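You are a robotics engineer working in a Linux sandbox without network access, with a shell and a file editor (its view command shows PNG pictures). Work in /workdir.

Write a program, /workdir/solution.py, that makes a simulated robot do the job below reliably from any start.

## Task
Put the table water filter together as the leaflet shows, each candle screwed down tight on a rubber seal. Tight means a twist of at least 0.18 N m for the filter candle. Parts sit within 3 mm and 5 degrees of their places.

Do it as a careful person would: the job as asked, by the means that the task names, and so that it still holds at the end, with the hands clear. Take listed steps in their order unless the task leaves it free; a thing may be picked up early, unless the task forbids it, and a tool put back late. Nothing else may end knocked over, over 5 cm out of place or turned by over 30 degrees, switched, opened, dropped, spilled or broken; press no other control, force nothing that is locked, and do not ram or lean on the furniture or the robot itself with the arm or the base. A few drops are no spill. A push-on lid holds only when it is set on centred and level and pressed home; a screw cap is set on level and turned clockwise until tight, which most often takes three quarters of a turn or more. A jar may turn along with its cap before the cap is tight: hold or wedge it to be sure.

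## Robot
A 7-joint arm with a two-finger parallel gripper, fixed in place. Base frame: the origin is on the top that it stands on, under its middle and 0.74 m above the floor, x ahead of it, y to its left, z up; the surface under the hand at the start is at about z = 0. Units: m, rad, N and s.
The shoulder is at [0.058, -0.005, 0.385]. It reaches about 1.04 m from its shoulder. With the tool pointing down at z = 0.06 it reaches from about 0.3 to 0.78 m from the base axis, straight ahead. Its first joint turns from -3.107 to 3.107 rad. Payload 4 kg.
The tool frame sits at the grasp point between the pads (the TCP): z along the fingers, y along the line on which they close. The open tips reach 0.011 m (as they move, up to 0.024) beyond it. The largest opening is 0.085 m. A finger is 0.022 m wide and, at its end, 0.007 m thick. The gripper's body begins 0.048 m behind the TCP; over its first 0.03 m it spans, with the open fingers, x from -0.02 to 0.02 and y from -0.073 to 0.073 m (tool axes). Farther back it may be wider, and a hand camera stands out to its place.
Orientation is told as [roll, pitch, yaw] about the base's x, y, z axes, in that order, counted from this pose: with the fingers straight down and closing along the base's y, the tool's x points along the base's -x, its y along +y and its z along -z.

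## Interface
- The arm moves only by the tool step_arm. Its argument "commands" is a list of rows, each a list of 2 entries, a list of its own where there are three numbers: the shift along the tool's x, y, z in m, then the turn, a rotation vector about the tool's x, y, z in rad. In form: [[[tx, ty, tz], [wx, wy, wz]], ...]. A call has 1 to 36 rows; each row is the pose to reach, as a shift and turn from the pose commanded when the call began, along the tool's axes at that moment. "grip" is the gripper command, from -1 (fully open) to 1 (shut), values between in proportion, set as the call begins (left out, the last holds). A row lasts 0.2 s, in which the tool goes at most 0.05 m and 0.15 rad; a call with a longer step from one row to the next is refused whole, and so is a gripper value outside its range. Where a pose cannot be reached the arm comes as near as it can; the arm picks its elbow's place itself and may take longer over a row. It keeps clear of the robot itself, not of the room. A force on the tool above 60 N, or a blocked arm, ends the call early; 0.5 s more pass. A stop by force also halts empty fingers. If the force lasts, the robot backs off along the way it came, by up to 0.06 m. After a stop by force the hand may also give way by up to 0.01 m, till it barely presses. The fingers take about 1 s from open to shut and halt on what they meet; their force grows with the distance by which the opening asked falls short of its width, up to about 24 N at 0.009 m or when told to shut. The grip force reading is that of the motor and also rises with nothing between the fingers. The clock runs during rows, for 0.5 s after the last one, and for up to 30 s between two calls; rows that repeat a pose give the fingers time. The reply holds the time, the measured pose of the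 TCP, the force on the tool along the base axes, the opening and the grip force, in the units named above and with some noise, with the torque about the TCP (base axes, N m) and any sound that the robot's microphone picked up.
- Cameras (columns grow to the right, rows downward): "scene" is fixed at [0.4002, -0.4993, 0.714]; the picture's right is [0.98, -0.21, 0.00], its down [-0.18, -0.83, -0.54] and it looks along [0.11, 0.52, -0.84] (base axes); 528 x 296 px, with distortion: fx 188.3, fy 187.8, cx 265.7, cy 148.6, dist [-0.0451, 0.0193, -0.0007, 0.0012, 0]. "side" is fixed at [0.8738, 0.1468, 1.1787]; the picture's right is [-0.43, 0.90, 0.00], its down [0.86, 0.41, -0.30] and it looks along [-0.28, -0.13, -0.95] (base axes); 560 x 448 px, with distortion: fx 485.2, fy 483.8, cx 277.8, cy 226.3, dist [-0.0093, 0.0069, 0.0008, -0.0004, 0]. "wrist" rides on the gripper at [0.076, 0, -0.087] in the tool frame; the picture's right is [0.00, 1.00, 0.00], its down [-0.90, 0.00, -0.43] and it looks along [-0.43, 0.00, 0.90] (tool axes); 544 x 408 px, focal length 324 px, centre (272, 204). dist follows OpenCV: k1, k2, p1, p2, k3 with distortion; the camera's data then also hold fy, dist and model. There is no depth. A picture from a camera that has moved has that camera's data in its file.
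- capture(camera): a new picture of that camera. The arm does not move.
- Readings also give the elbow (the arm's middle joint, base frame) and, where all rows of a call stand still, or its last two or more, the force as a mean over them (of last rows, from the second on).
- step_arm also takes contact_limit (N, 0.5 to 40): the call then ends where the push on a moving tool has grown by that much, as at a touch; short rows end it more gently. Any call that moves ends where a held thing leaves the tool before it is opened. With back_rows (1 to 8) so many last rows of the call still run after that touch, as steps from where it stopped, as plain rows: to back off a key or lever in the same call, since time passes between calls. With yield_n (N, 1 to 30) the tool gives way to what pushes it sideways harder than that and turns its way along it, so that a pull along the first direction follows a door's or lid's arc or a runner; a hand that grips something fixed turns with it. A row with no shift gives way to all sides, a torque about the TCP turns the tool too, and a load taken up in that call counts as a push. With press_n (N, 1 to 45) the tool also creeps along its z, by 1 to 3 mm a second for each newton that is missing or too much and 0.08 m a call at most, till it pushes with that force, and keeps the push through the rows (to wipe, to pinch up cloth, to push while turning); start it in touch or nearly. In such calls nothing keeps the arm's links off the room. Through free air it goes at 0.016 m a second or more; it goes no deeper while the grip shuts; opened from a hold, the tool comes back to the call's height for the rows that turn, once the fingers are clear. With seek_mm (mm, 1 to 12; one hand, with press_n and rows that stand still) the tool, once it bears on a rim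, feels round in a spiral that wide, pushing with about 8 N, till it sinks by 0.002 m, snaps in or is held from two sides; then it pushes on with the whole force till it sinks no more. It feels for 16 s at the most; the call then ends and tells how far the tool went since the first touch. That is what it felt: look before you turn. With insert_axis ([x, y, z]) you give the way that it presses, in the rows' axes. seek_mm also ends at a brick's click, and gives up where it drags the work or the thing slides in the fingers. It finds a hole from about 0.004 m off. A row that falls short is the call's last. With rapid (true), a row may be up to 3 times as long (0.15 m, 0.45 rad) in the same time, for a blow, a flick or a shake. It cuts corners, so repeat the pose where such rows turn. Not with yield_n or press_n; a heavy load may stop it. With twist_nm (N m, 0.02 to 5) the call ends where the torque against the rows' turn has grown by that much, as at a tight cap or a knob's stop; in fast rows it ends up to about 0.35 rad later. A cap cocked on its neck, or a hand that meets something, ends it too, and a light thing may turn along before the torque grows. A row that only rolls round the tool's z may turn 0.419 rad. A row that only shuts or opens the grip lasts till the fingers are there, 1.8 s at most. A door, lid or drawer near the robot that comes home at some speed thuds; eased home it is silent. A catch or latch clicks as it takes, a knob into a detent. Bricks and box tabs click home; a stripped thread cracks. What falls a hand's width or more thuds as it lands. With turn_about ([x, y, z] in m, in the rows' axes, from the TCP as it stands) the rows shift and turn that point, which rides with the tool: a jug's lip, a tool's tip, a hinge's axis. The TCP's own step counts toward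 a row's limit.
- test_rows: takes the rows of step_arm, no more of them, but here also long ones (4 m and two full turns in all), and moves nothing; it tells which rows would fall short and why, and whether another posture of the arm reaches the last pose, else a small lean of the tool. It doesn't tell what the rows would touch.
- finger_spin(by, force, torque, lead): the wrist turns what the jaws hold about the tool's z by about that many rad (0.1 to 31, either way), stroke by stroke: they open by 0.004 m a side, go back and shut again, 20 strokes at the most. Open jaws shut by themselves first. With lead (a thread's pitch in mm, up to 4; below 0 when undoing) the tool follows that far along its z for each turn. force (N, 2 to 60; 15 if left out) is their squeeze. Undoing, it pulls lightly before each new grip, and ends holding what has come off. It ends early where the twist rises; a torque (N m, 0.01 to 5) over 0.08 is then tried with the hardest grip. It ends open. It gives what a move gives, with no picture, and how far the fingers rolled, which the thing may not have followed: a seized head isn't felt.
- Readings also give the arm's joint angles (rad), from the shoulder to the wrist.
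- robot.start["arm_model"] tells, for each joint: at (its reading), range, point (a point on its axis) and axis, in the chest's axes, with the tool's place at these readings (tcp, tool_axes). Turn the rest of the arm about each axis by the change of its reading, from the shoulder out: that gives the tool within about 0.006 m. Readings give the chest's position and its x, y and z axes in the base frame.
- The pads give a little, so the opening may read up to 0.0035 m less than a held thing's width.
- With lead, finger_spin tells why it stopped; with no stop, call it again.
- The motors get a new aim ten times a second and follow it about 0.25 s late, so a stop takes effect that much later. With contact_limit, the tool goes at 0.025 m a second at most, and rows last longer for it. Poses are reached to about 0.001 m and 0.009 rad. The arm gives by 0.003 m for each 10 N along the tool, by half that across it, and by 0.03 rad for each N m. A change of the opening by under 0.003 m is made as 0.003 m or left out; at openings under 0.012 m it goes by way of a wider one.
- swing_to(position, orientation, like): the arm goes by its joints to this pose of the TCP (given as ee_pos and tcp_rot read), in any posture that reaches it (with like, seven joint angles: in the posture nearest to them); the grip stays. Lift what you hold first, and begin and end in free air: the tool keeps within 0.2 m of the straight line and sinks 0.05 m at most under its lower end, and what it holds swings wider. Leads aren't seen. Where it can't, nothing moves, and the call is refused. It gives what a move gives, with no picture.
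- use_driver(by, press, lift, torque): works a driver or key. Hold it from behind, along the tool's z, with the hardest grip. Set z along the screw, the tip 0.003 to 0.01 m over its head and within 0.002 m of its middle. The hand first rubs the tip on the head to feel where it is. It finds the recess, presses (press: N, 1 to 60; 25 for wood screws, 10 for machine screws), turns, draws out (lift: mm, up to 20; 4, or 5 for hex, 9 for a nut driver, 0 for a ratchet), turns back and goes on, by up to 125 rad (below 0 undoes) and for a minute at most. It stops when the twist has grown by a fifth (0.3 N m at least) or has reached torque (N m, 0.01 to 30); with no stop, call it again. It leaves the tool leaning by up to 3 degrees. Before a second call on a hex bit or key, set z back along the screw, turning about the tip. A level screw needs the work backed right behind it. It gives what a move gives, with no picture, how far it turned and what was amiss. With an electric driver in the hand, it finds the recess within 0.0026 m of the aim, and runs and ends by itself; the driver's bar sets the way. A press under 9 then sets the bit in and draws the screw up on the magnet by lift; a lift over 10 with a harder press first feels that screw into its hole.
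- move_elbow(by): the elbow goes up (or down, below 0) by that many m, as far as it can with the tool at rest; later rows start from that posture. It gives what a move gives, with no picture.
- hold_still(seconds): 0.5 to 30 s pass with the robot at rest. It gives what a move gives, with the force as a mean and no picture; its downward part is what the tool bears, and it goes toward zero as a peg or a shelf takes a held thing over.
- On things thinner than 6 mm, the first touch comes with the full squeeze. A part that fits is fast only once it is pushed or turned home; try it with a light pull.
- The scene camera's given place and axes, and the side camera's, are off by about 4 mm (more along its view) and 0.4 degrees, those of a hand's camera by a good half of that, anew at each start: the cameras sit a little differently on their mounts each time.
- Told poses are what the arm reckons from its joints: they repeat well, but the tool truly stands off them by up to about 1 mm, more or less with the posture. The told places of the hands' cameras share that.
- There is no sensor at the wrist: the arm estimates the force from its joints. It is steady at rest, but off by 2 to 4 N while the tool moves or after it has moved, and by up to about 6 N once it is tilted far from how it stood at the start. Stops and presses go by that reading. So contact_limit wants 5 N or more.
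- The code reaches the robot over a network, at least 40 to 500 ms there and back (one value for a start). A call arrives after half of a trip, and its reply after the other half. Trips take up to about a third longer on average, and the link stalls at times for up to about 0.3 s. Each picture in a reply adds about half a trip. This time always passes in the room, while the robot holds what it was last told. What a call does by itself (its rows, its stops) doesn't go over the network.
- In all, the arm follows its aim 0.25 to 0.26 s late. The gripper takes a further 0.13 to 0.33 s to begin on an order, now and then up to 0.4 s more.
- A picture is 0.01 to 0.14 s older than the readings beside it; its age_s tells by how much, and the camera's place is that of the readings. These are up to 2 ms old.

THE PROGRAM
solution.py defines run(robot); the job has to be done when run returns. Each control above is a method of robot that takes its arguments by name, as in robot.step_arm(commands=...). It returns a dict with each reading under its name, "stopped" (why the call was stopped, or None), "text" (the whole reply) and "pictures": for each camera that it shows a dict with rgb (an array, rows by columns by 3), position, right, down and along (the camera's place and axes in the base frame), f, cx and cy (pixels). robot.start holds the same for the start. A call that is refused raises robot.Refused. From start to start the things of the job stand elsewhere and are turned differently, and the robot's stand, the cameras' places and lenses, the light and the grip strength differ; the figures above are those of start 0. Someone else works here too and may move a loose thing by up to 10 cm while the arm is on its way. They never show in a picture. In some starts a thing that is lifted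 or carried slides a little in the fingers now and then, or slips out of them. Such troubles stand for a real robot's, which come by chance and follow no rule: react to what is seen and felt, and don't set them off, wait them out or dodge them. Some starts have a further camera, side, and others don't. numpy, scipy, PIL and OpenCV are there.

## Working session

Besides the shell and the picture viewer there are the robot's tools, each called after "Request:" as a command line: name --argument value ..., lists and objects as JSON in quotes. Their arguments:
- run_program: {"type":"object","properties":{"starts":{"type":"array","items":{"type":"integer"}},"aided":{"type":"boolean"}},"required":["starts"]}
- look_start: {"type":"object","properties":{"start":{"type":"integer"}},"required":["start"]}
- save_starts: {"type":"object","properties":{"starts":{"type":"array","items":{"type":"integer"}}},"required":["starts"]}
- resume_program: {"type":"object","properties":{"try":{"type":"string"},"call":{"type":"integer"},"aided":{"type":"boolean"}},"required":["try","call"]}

Start 0 reads:
time: 0.0
ee_pos: [0.5401, 0.0569, 0.3585]
tcp_rot: [0.0, 0.0, 0.002]
wrist_force: [0.0, 0.0, 0.0]
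torque: [0.0, 0.0, 0.0]
width: 0.0851
gripper_force: 0.1
joint angles: [-0.417, 0.625, -0.944, 1.401, 0.506, 1.367, 2.608]
elbow: [0.278, -0.106, 0.7289]
chest position: [-0.0002, 0.0001, 0.3848]
chest axes: [[1.0, 0.0004, 0.0], [-0.0004, 1.0, 0.0], [0.0, 0.0, 1.0]]
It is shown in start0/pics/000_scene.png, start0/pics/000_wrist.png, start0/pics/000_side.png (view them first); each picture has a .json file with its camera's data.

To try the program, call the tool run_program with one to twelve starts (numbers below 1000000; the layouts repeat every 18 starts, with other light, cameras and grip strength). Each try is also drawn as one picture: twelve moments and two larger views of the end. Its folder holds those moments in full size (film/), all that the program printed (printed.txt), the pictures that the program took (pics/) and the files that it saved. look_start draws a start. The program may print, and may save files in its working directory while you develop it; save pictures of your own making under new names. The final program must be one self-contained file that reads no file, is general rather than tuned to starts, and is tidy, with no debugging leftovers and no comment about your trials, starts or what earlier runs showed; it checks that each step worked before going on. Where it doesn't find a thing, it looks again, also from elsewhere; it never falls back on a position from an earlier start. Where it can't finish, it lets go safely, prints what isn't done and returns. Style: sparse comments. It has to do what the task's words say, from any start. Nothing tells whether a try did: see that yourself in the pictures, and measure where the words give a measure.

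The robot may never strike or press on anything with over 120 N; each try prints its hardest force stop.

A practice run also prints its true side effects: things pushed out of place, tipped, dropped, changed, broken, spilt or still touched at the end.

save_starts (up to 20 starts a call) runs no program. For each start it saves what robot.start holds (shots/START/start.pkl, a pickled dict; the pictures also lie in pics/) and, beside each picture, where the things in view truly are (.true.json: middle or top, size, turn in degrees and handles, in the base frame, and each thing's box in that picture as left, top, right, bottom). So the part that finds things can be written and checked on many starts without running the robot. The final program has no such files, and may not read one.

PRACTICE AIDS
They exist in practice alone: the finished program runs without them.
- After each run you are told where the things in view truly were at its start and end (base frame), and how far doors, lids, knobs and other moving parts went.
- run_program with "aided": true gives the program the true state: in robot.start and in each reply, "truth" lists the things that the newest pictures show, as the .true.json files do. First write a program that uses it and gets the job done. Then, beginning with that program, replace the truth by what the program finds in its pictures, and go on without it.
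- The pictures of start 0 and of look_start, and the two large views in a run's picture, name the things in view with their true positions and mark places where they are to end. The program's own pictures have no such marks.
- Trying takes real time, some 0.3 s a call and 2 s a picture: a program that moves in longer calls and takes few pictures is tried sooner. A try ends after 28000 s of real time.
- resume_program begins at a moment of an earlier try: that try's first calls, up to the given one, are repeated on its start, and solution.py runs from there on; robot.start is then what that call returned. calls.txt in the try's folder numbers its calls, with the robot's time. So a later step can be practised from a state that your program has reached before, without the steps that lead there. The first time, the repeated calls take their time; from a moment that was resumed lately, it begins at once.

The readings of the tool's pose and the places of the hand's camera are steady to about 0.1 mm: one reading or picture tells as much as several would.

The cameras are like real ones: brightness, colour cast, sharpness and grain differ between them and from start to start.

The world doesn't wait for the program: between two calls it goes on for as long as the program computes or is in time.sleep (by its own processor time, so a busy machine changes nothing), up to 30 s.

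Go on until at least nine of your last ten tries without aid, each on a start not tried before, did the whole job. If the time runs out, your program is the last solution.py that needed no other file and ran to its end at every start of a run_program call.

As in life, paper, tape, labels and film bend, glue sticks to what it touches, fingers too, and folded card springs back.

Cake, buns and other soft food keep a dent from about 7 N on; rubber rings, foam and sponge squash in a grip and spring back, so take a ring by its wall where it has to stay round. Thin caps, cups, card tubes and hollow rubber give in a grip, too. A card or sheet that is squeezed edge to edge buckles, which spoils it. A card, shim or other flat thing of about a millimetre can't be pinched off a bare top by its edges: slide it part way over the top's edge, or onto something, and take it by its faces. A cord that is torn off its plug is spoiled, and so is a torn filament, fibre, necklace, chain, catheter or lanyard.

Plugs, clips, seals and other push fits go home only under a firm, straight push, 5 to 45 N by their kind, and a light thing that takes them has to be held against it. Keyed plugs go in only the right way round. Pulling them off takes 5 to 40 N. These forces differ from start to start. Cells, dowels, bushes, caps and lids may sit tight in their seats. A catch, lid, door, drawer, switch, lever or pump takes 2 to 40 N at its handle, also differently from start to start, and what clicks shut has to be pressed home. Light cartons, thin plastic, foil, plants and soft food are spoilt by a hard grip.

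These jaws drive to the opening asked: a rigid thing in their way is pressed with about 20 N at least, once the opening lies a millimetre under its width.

```bash
cd /workdir; ls -laR . | head -50; cat start0/pics/*.json; nproc; free -g; python3 -V
```

```text
.:
total 16
drwxr-xr-x  4 agent agent 4096 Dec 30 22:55 .
drwxr-xr-x 22 root  root  4096 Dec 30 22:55 ..
drwxr-xr-x  2 agent agent 4096 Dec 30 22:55 pics
drwxr-xr-x  3 agent agent 4096 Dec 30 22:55 start0

./pics:
total 8
drwxr-xr-x 2 agent agent 4096 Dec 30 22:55 .
drwxr-xr-x 4 agent agent 4096 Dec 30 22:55 ..

./start0:
total 12
drwxr-xr-x 3 agent agent 4096 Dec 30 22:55 .
drwxr-xr-x 4 agent agent 4096 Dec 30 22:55 ..
drwxr-xr-x 2 agent agent 4096 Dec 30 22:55 pics

./start0/pics:
total 820
drwxr-xr-x 2 agent agent   4096 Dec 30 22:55 .
drwxr-xr-x 3 agent agent   4096 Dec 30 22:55 ..
-rw-r--r-- 1 agent agent    276 Jan  1  1970 000_scene.json
-rw-r--r-- 1 agent agent 213374 Jan  1  1970 000_scene.png
-rw-r--r-- 1 agent agent    277 Jan  1  1970 000_side.json
-rw-r--r-- 1 agent agent 331565 Jan  1  1970 000_side.png
-rw-r--r-- 1 agent agent    196 Jan  1  1970 000_wrist.json
-rw-r--r-- 1 agent agent 266409 Jan  1  1970 000_wrist.png
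{"position": [0.4002, -0.4993, 0.714], "right": [0.9779, -0.2091, 0.0], "down": [-0.1766, -0.8258, -0.5356], "along": [0.112, 0.5238, -0.8445], "f": 188.3, "cx": 265.7, "cy": 148.6, "fy": 187.8, "dist": [-0.0451, 0.0193, -0.0007, 0.0012, 0], "model": "radial", "age_s": 0.035}{"position": [0.8738, 0.1468, 1.1787], "right": [-0.4305, 0.9026, 0.0], "down": [0.8596, 0.4101, -0.3048], "along": [-0.2751, -0.1312, -0.9524], "f": 485.2, "cx": 277.8, "cy": 226.3, "fy": 483.8, "dist": [-0.0093, 0.0069, 0.0008, -0.0004, 0], "model": "radial", "age_s": 0.023}{"position": [0.4647, 0.0569, 0.4452], "right": [-0.0031, 1.0, -0.0011], "down": [0.9034, 0.0033, 0.4289], "along": [0.4289, 0.0004, -0.9034], "f": 323.9, "cx": 272.0, "cy": 204.0, "age_s": 0.025}2
               total        used        free      shared  buff/cache   available
Mem:               3           0           3           0           0           3
Swap:              0           0           0
Python 3.13.15
```

View /workdir/start0/pics/000_scene.png

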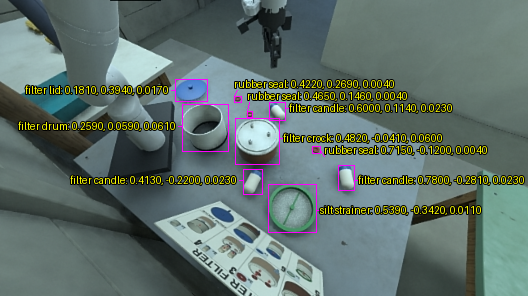

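View /workdir/start0/pics/000_wrist.png

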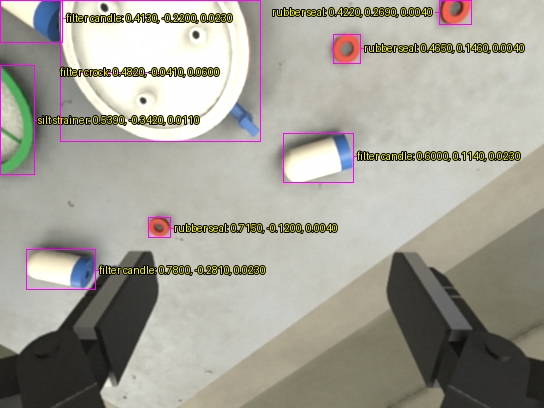

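View /workdir/start0/pics/000_side.png

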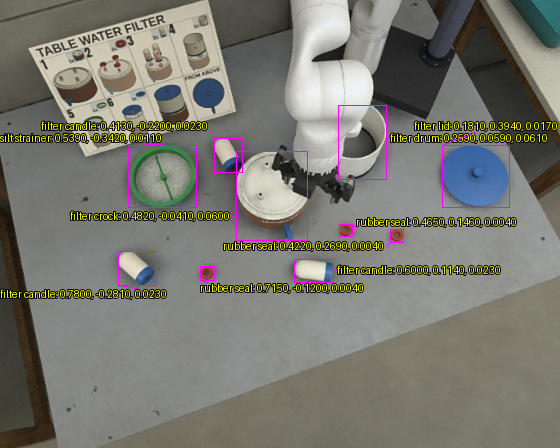

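Request:
save_starts --starts '[0,1,2,3,4,5,6,7,8,9,10,11,12,13,14,15,16,17]'

```text
shots/0: start.pkl, pics/000_scene.true.json, pics/000_wrist.true.json, pics/000_side.true.json
shots/1: start.pkl, pics/000_scene.true.json, pics/000_wrist.true.json, pics/000_side.true.json
shots/2: start.pkl, pics/000_scene.true.json, pics/000_wrist.true.json, pics/000_side.true.json
shots/3: start.pkl, pics/000_scene.true.json, pics/000_wrist.true.json, pics/000_side.true.json
shots/4: start.pkl, pics/000_scene.true.json, pics/000_wrist.true.json, pics/000_side.true.json
shots/5: start.pkl, pics/000_scene.true.json, pics/000_wrist.true.json, pics/000_side.true.json
shots/6: start.pkl, pics/000_scene.true.json, pics/000_wrist.true.json, pics/000_side.true.json
shots/7: start.pkl, pics/000_scene.true.json, pics/000_wrist.true.json, pics/000_side.true.json
shots/8: start.pkl, pics/000_scene.true.json, pics/000_wrist.true.json, pics/000_side.true.json
shots/9: start.pkl, pics/000_scene.true.json, pics/000_wrist.true.json, pics/000_side.true.json
shots/10: start.pkl, pics/000_scene.true.json, pics/000_wrist.true.json, pics/000_side.true.json
shots/11: start.pkl, pics/000_scene.true.json, pics/000_wrist.true.json, pics/000_side.true.json
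shots/12: start.pkl, pics/000_scene.true.json, pics/000_wrist.true.json, pics/000_side.true.json
shots/13: start.pkl, pics/000_scene.true.json, pics/000_wrist.true.json, pics/000_side.true.json
shots/14: start.pkl, pics/000_scene.true.json, pics/000_wrist.true.json, pics/000_side.true.json
shots/15: start.pkl, pics/000_scene.true.json, pics/000_wrist.true.json, pics/000_side.true.json
shots/16: start.pkl, pics/000_scene.true.json, pics/000_wrist.true.json, pics/000_side.true.json
shots/17: start.pkl, pics/000_scene.true.json, pics/000_wrist.true.json, pics/000_side.true.json
```

```bash
cd /workdir; python3 -c "
from PIL import Image
im=Image.open('start0/pics/000_side.png').crop((20,0,250,160)).resize((1380,960),Image.LANCZOS); im.save('/tmp/leaf.png')"; pip list 2>/dev/null
```

```text
(no output)
```

View /tmp/leaf.png

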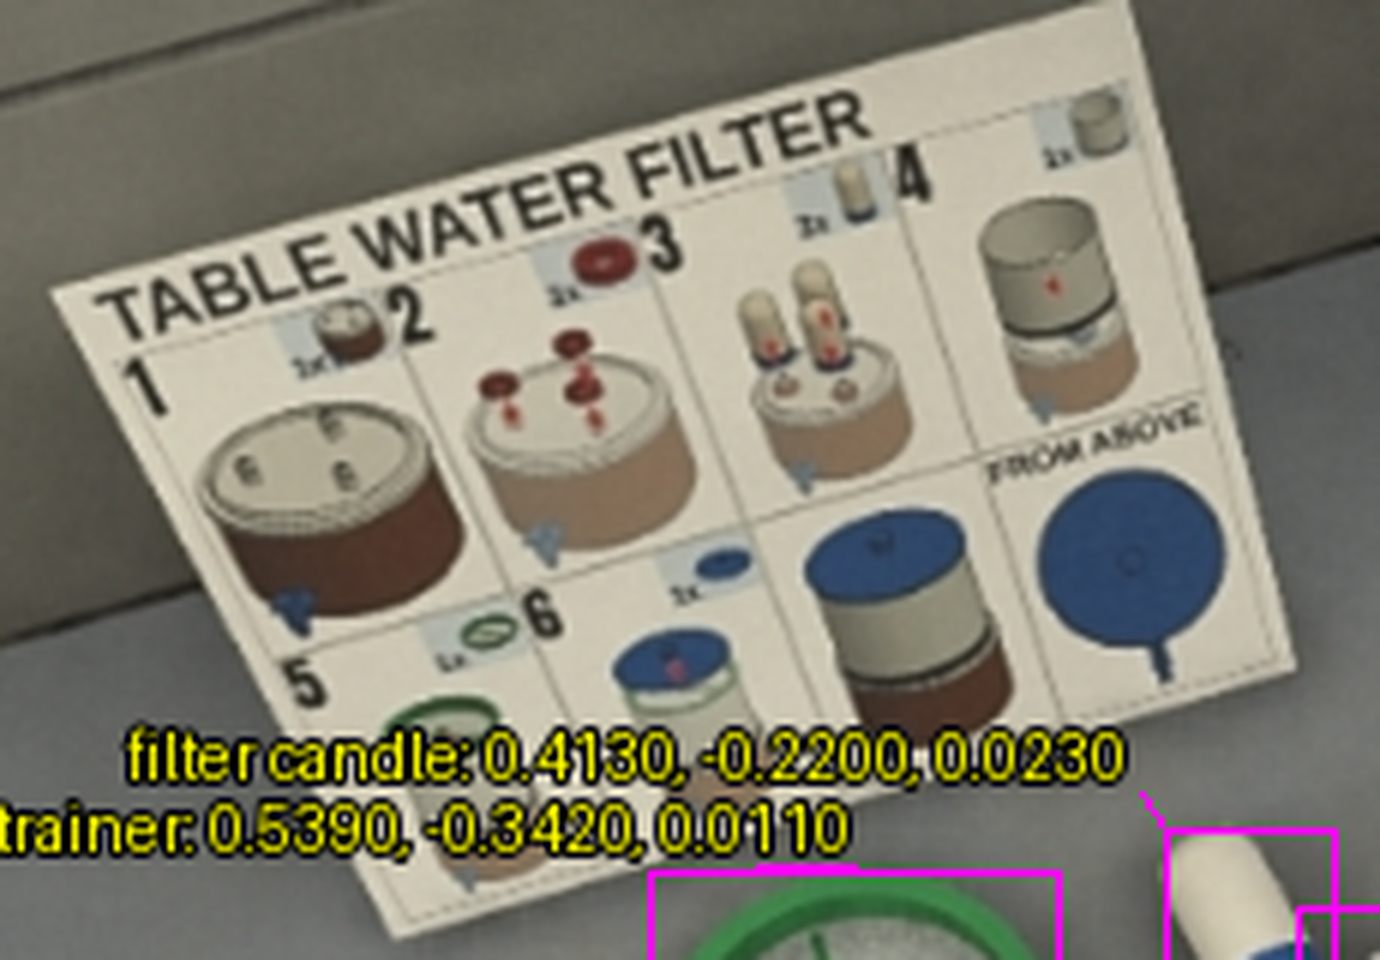

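```bash
cd /workdir; ls shots/0 shots/0/pics; cat shots/0/pics/000_side.true.json; echo; python3 -c "
import pickle
s=pickle.load(open('shots/0/start.pkl','rb'))
for k,v in s.items():
    if k=='pictures':
        for c,p in v.items(): print(c,{a:(b if a!='rgb' else b.shape) for a,b in p.items()})
    else: print(k,':',v)
"
```

```text
shots/0:
pics
start.pkl

shots/0/pics:
000_scene.json
000_scene.png
000_scene.true.json
000_side.json
000_side.png
000_side.true.json
000_wrist.json
000_wrist.png
000_wrist.true.json
{"time_s": 0.0, "things": [{"name": "rubber seal", "centre": [0.715, -0.12, 0.004], "size": [0.032, 0.032, 0.008], "yaw": -175.0, "tilt": 0, "foot_top_z": [0.0, 0.008], "box": [200, 266, 214, 280]}, {"name": "rubber seal", "centre": [0.465, 0.146, 0.004], "size": [0.032, 0.032, 0.008], "yaw": -98.0, "tilt": 0, "foot_top_z": [0.0, 0.008], "box": [339, 224, 352, 236]}, {"name": "rubber seal", "centre": [0.422, 0.269, 0.004], "size": [0.032, 0.032, 0.008], "yaw": -129.0, "tilt": 0, "foot_top_z": [0.0, 0.008], "box": [390, 229, 403, 242]}, {"name": "filter drum", "centre": [0.259, 0.059, 0.061], "size": [0.17, 0.17, 0.122], "yaw": -47.0, "tilt": 0, "foot_top_z": [0.0, 0.122], "box": [338, 105, 386, 179]}, {"name": "silt strainer", "centre": [0.539, -0.342, 0.011], "size": [0.174, 0.174, 0.021], "yaw": 48.0, "tilt": 0, "foot_top_z": [0.0, 0.021], "box": [128, 145, 196, 207]}, {"name": "filter lid", "centre": [0.181, 0.394, 0.017], "size": [0.174, 0.174, 0.034], "yaw": -31.0, "tilt": 0, "foot_top_z": [0.0, 0.034], "box": [442, 145, 509, 207]}, {"name": "filter candle", "centre": [0.413, -0.22, 0.023], "size": [0.048, 0.046, 0.089], "yaw": -37.0, "tilt": 90, "foot_top_z": [0.0, 0.047], "box": [214, 138, 242, 172]}, {"name": "filter candle", "centre": [0.6, 0.114, 0.023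], "size": [0.048, 0.046, 0.089], "yaw": 17.0, "tilt": 90, "foot_top_z": [0.0, 0.047], "box": [294, 259, 333, 282]}, {"name": "filter candle", "centre": [0.78, -0.281, 0.023], "size": [0.048, 0.046, 0.089], "yaw": -15.0, "tilt": 90, "foot_top_z": [0.0, 0.047], "box": [118, 251, 155, 285]}, {"name": "filter crock", "centre": [0.482, -0.041, 0.06], "size": [0.178, 0.221, 0.12], "yaw": 135.0, "tilt": 0, "foot_top_z": [0.0, 0.12], "box": [236, 151, 307, 240]}]}
stopped : None
text : time: 0.0
ee_pos: [0.5401, 0.0569, 0.3585]
tcp_rot: [0.0, 0.0, 0.002]
wrist_force: [0.0, 0.0, 0.0]
torque: [0.0, 0.0, 0.0]
width: 0.0851
gripper_force: 0.1
joint angles: [-0.417, 0.625, -0.944, 1.401, 0.506, 1.367, 2.608]
elbow: [0.278, -0.106, 0.7289]
chest position: [-0.0002, 0.0001, 0.3848]
chest axes: [[1.0, 0.0004, 0.0], [-0.0004, 1.0, 0.0], [0.0, 0.0, 1.0]]
time : 0.0
ee_pos : [0.5401, 0.0569, 0.3585]
tcp_rot : [0.0, 0.0, 0.002]
wrist_force : [0.0, 0.0, 0.0]
torque : [0.0, 0.0, 0.0]
width : 0.0851
gripper_force : 0.1
joint angles : [-0.417, 0.625, -0.944, 1.401, 0.506, 1.367, 2.608]
elbow : [0.278, -0.106, 0.7289]
chest position : [-0.0002, 0.0001, 0.3848]
chest axes : [[1.0, 0.0004, 0.0], [-0.0004, 1.0, 0.0], [0.0, 0.0, 1.0]]
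scene {'position': array([ 0.4002, -0.4993,  0.714 ]), 'right': array([ 0.9779, -0.2091,  0.    ]), 'down': array([-0.1766, -0.8258, -0.5356]), 'along': array([ 0.112 ,  0.5238, -0.8445]), 'f': 188.3, 'cx': 265.7, 'cy': 148.6, 'fy': 187.8, 'dist': array([-0.0451,  0.0193, -0.0007,  0.0012,  0.    ]), 'model': 'radial', 'age_s': 0.035, 'rgb': (296, 528, 3)}
wrist {'position': array([0.4647, 0.0569, 0.4452]), 'right': array([-0.0031,  1.    , -0.0011]), 'down': array([0.9034, 0.0033, 0.4289]), 'along': array([ 4.289e-01,  4.000e-04, -9.034e-01]), 'f': 323.9, 'cx': 272.0, 'cy': 204.0, 'age_s': 0.025, 'rgb': (408, 544, 3)}
side {'position': array([0.8738, 0.1468, 1.1787]), 'right': array([-0.4305,  0.9026,  0.    ]), 'down': array([ 0.8596,  0.4101, -0.3048]), 'along': array([-0.2751, -0.1312, -0.9524]), 'f': 485.2, 'cx': 277.8, 'cy': 226.3, 'fy': 483.8, 'dist': array([-0.0093,  0.0069,  0.0008, -0.0004,  0.    ]), 'model': 'radial', 'age_s': 0.023, 'rgb': (448, 560, 3)}
arm_model : {'at': [-0.41801, 0.6257, -0.94422, 1.40237, 0.5058, 1.36712, 2.60682], 'range': [[-3.05433, 3.05433], [-2.19911, 2.19911], [-3.05433, 3.05433], [0.03491, 2.53073], [-3.05433, 3.05433], [-2.04204, 2.04204], [-3.05433, 3.05433]], 'point': [[0.06, 0.0, -0.1283], [0.0578, -0.0049, 0.0], [0.1678, -0.0608, 0.1706], [0.2781, -0.1057, 0.3441], [0.4514, 0.0036, 0.3049], [0.5405, 0.0567, 0.2834], [0.5403, 0.0568, 0.116]], 'axis': [[0.0, 0.0, 1.0], [0.4059, 0.9139, 0.0], [-0.5352, 0.2377, -0.8106], [-0.362, 0.8024, 0.4744], [-0.8422, -0.4997, 0.2027], [-0.5103, 0.86, 0.0], [0.0004, 0.0003, 1.0]], 'slides': [False, False, False, False, False, False, False], 'tcp': [0.5403, 0.0568, -0.0261], 'tool_axes': [[-1.0, -0.0007, 0.0004], [-0.0007, 1.0, -0.0003], [-0.0004, -0.0003, -1.0]]}
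```

```bash
cd /workdir; cat > /tmp/mont.py <<'E'
import pickle,numpy as np,cv2,sys
def sheet(ims,cols,w,h):
    rows=(len(ims)+cols-1)//cols
    S=np.zeros((rows*h,cols*w,3),np.uint8)
    for i,(t,im) in enumerate(ims):
        s=min(w/im.shape[1],h/im.shape[0]); im=cv2.resize(im,None,fx=s,fy=s,interpolation=cv2.INTER_CUBIC)[:h,:w]
        im=im.copy();cv2.putText(im,t,(4,18),0,.6,(255,255,0),2)
        S[i//cols*h:i//cols*h+im.shape[0],i%cols*w:i%cols*w+im.shape[1]]=im
    return S
if __name__=='__main__':
  for cam in ['scene','side','wrist']:
    ims=[]
    for i in range(18):
        s=pickle.load(open(f'shots/{i}/start.pkl','rb'))
        if cam in s['pictures']:
            p=s['pictures'][cam]; ims.append((str(i),p['rgb']))
            if cam!='wrist':print(i,cam,p['rgb'].shape,p['position'],p['along'],p['f'],p.get('dist'),p.get('model'))
            else: print(i,cam,p['rgb'].shape,p['f'],p.get('dist'),s['ee_pos'],s['tcp_rot'],s['chest_position'] if 'chest_position' in s else '')
    for k in range(2):
        cv2.imwrite(f'/tmp/m_{cam}{k}.png',sheet(ims[9*k:9*k+9],3,620,440)[...,::-1])
E
python3 /tmp/mont.py
```

```text
0 scene (296, 528, 3) [ 0.4002 -0.4993  0.714 ] [ 0.112   0.5238 -0.8445] 188.3 [-0.0451  0.0193 -0.0007  0.0012  0.    ] radial
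1 scene (296, 528, 3) [ 0.2199 -0.6493  0.714 ] [-0.0845  0.5131 -0.8542] 233.0 [-0.0451  0.0193 -0.0007  0.0012  0.    ] radial
2 scene (296, 528, 3) [0.3997 0.4993 0.5541] [-0.2665 -0.5861 -0.7652] 186.8 [-0.0451  0.0193 -0.0007  0.0012  0.    ] radial
3 scene (296, 528, 3) [ 0.4004 -0.4992  0.5542] [ 0.3544  0.6339 -0.6874] 168.0 [-0.0451  0.0193 -0.0007  0.0012  0.    ] radial
4 scene (296, 528, 3) [0.0499 0.6489 0.5543] [-0.0355 -0.8279 -0.5598] 164.0 [-0.0451  0.0193 -0.0007  0.0012  0.    ] radial
5 scene (296, 528, 3) [0.4004 0.4994 0.7141] [ 0.3089 -0.5331 -0.7877] 190.5 [-0.0451  0.0193 -0.0007  0.0012  0.    ] radial
6 scene (296, 528, 3) [0.3999 0.6493 0.7141] [-0.0956 -0.5993 -0.7948] 193.9 [-0.0451  0.0193 -0.0007  0.0012  0.    ] radial
7 scene (296, 528, 3) [0.0507 0.4999 0.7141] [ 0.5725 -0.109  -0.8126] 209.5 [-0.0451  0.0193 -0.0007  0.0012  0.    ] radial
8 scene (296, 528, 3) [0.0528 0.499  0.7109] [ 0.5564 -0.1876 -0.8094] 228.4 [-0.0451  0.0193 -0.0007  0.0012  0.    ] radial
9 scene (296, 528, 3) [0.3997 0.6492 0.5542] [-0.2447 -0.6052 -0.7575] 206.2 [-0.0451  0.0193 -0.0007  0.0012  0.    ] radial
10 scene (296, 528, 3) [0.0505 0.6491 0.7143] [ 0.39   -0.7268 -0.5654] 213.2 [-0.0451  0.0193 -0.0007  0.0012  0.    ] radial
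11 scene (296, 528, 3) [0.2197 0.649  0.7142] [-0.2038 -0.7482 -0.6314] 204.7 [-0.0451  0.0193 -0.0007  0.0012  0.    ] radial
12 scene (296, 528, 3) [0.0508 0.6497 0.5541] [ 0.6795 -0.2211 -0.6995] 166.4 [-0.0451  0.0193 -0.0007  0.0012  0.    ] radial
13 scene (296, 528, 3) [0.0502 0.4995 0.714 ] [ 0.202  -0.4615 -0.8638] 170.6 [-0.0451  0.0193 -0.0007  0.0012  0.    ] radial
14 scene (296, 528, 3) [ 0.4002 -0.4993  0.56  ] [ 0.1694  0.5321 -0.8296] 163.9 [-0.0451  0.0193 -0.0007  0.0012  0.    ] radial
15 scene (296, 528, 3) [0.05   0.649  0.5543] [-0.0444 -0.8019 -0.5958] 173.9 [-0.0451  0.0193 -0.0007  0.0012  0.    ] radial
16 scene (296, 528, 3) [0.4004 0.6493 0.5541] [ 0.2897 -0.5849 -0.7576] 163.9 [-0.0451  0.0193 -0.0007  0.0012  0.    ] radial
17 scene (296, 528, 3) [0.3999 0.6491 0.5542] [-0.0986 -0.7223 -0.6845] 194.1 [-0.0451  0.0193 -0.0007  0.0012  0.    ] radial
0 side (448, 560, 3) [0.8738 0.1468 1.1787] [-0.2751 -0.1312 -0.9524] 485.2 [-0.0093  0.0069  0.0008 -0.0004  0.    ] radial
1 side (448, 560, 3) [ 0.7117 -0.3334  1.1556] [-0.1523  0.1751 -0.9727] 415.4 [-0.0093  0.0069  0.0008 -0.0004  0.    ] radial
2 side (448, 560, 3) [0.5377 0.2878 1.1966] [-0.1199 -0.159  -0.98  ] 491.8 [-0.0093  0.0069  0.0008 -0.0004  0.    ] radial
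3 side (448, 560, 3) [0.8234 0.1999 1.1528] [-0.268  -0.1699 -0.9483] 533.4 [-0.0093  0.0069  0.0008 -0.0004  0.    ] radial
4 side (448, 560, 3) [0.683  0.1626 1.1828] [-0.081  -0.2131 -0.9737] 487.0 [-0.0093  0.0069  0.0008 -0.0004  0.    ] radial
5 side (448, 560, 3) [0.5179 0.2677 1.222 ] [-0.0154 -0.2489 -0.9684] 379.5 [-0.0093  0.0069  0.0008 -0.0004  0.    ] radial
6 side (448, 560, 3) [0.6483 0.1935 1.2352] [-0.0989 -0.1095 -0.9891] 376.0 [-0.0093  0.0069  0.0008 -0.0004  0.    ] radial
7 side (448, 560, 3) [0.7776 0.0505 1.2184] [-0.1898 -0.1303 -0.9731] 392.6 [-0.0093  0.0069  0.0008 -0.0004  0.    ] radial
8 side (448, 560, 3) [0.704  0.3049 1.2712] [-0.1466 -0.1763 -0.9734] 470.3 [-0.0093  0.0069  0.0008 -0.0004  0.    ] radial
9 side (448, 560, 3) [0.92   0.1337 1.4795] [-0.3674 -0.057  -0.9283] 595.5 [-0.0093  0.0069  0.0008 -0.0004  0.    ] radial
10 side (448, 560, 3) [ 0.8394 -0.1013  1.1326] [-0.2082 -0.0859 -0.9743] 377.8 [-0.0093  0.0069  0.0008 -0.0004  0.    ] radial
11 side (448, 560, 3) [0.1654 0.4333 1.4859] [ 0.1115 -0.2713 -0.956 ] 595.5 [-0.0093  0.0069  0.0008 -0.0004  0.    ] radial
12 side (448, 560, 3) [0.7968 0.3501 1.1858] [-0.2164 -0.2361 -0.9473] 537.9 [-0.0093  0.0069  0.0008 -0.0004  0.    ] radial
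13 side (448, 560, 3) [0.4071 0.5686 1.2607] [-0.0306 -0.3745 -0.9267] 421.3 [-0.0093  0.0069  0.0008 -0.0004  0.    ] radial
14 side (448, 560, 3) [ 0.8005 -0.1103  1.1468] [-0.2459 -0.0486 -0.9681] 477.8 [-0.0093  0.0069  0.0008 -0.0004  0.    ] radial
15 side (448, 560, 3) [0.7166 0.4777 1.4743] [-0.135  -0.3497 -0.9271] 574.8 [-0.0093  0.0069  0.0008 -0.0004  0.    ] radial
16 side (448, 560, 3) [0.5487 0.5527 1.1543] [-0.0397 -0.2099 -0.9769] 492.4 [-0.0093  0.0069  0.0008 -0.0004  0.    ] radial
17 side (448, 560, 3) [0.3022 0.7851 1.1505] [ 0.0636 -0.3827 -0.9217] 491.3 [-0.0093  0.0069  0.0008 -0.0004  0.    ] radial
0 wrist (408, 544, 3) 323.9 None [0.5401, 0.0569, 0.3585] [0.0, 0.0, 0.002] 
1 wrist (408, 544, 3) 323.9 None [0.4051, -0.3622, 0.3408] [0.0, 0.0, 0.0] 
2 wrist (408, 544, 3) 323.9 None [0.4198, 0.1922, 0.3538] [0.0, -0.001, 0.002] 
3 wrist (408, 544, 3) 323.9 None [0.4209, 0.2884, 0.3912] [0.0, 0.0, 0.001] 
4 wrist (408, 544, 3) 323.9 None [0.424, 0.2343, 0.3917] [0.0, -0.002, 0.002] 
5 wrist (408, 544, 3) 323.9 None [0.3224, -0.3282, 0.3649] [0.0, 0.0, 0.0] 
6 wrist (408, 544, 3) 323.9 None [0.3075, -0.3289, 0.3036] [0.0, 0.0, 0.0] 
7 wrist (408, 544, 3) 323.9 None [0.542, -0.0354, 0.3279] [0.0, 0.002, 0.0] 
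8 wrist (408, 544, 3) 323.9 None [0.5203, 0.157, 0.3341] [0.0, 0.0, 0.0] 
9 wrist (408, 544, 3) 323.9 None [0.3556, 0.3701, 0.307] [-0.002, 0.0, 0.0] 
10 wrist (408, 544, 3) 323.9 None [0.3028, -0.3493, 0.3747] [0.0, 0.0, 0.0] 
11 wrist (408, 544, 3) 323.9 None [0.5405, -0.0605, 0.3488] [0.0, 0.0, 0.0] 
12 wrist (408, 544, 3) 323.9 None [0.4512, 0.0911, 0.391] [0.0, -0.002, 0.0] 
13 wrist (408, 544, 3) 323.9 None [0.3634, -0.2654, 0.2917] [0.0, 0.0, 0.002] 
14 wrist (408, 544, 3) 323.9 None [0.4462, 0.2004, 0.3847] [0.0, 0.0, 0.0] 
15 wrist (408, 544, 3) 323.9 None [0.5434, 0.0005, 0.3508] [0.0, -0.001, 0.0] 
16 wrist (408, 544, 3) 323.9 None [0.3166, 0.3651, 0.3717] [0.0, 0.0, 0.0] 
17 wrist (408, 544, 3) 323.9 None [0.4876, 0.2393, 0.3798] [0.0, 0.0, 0.0] 
```

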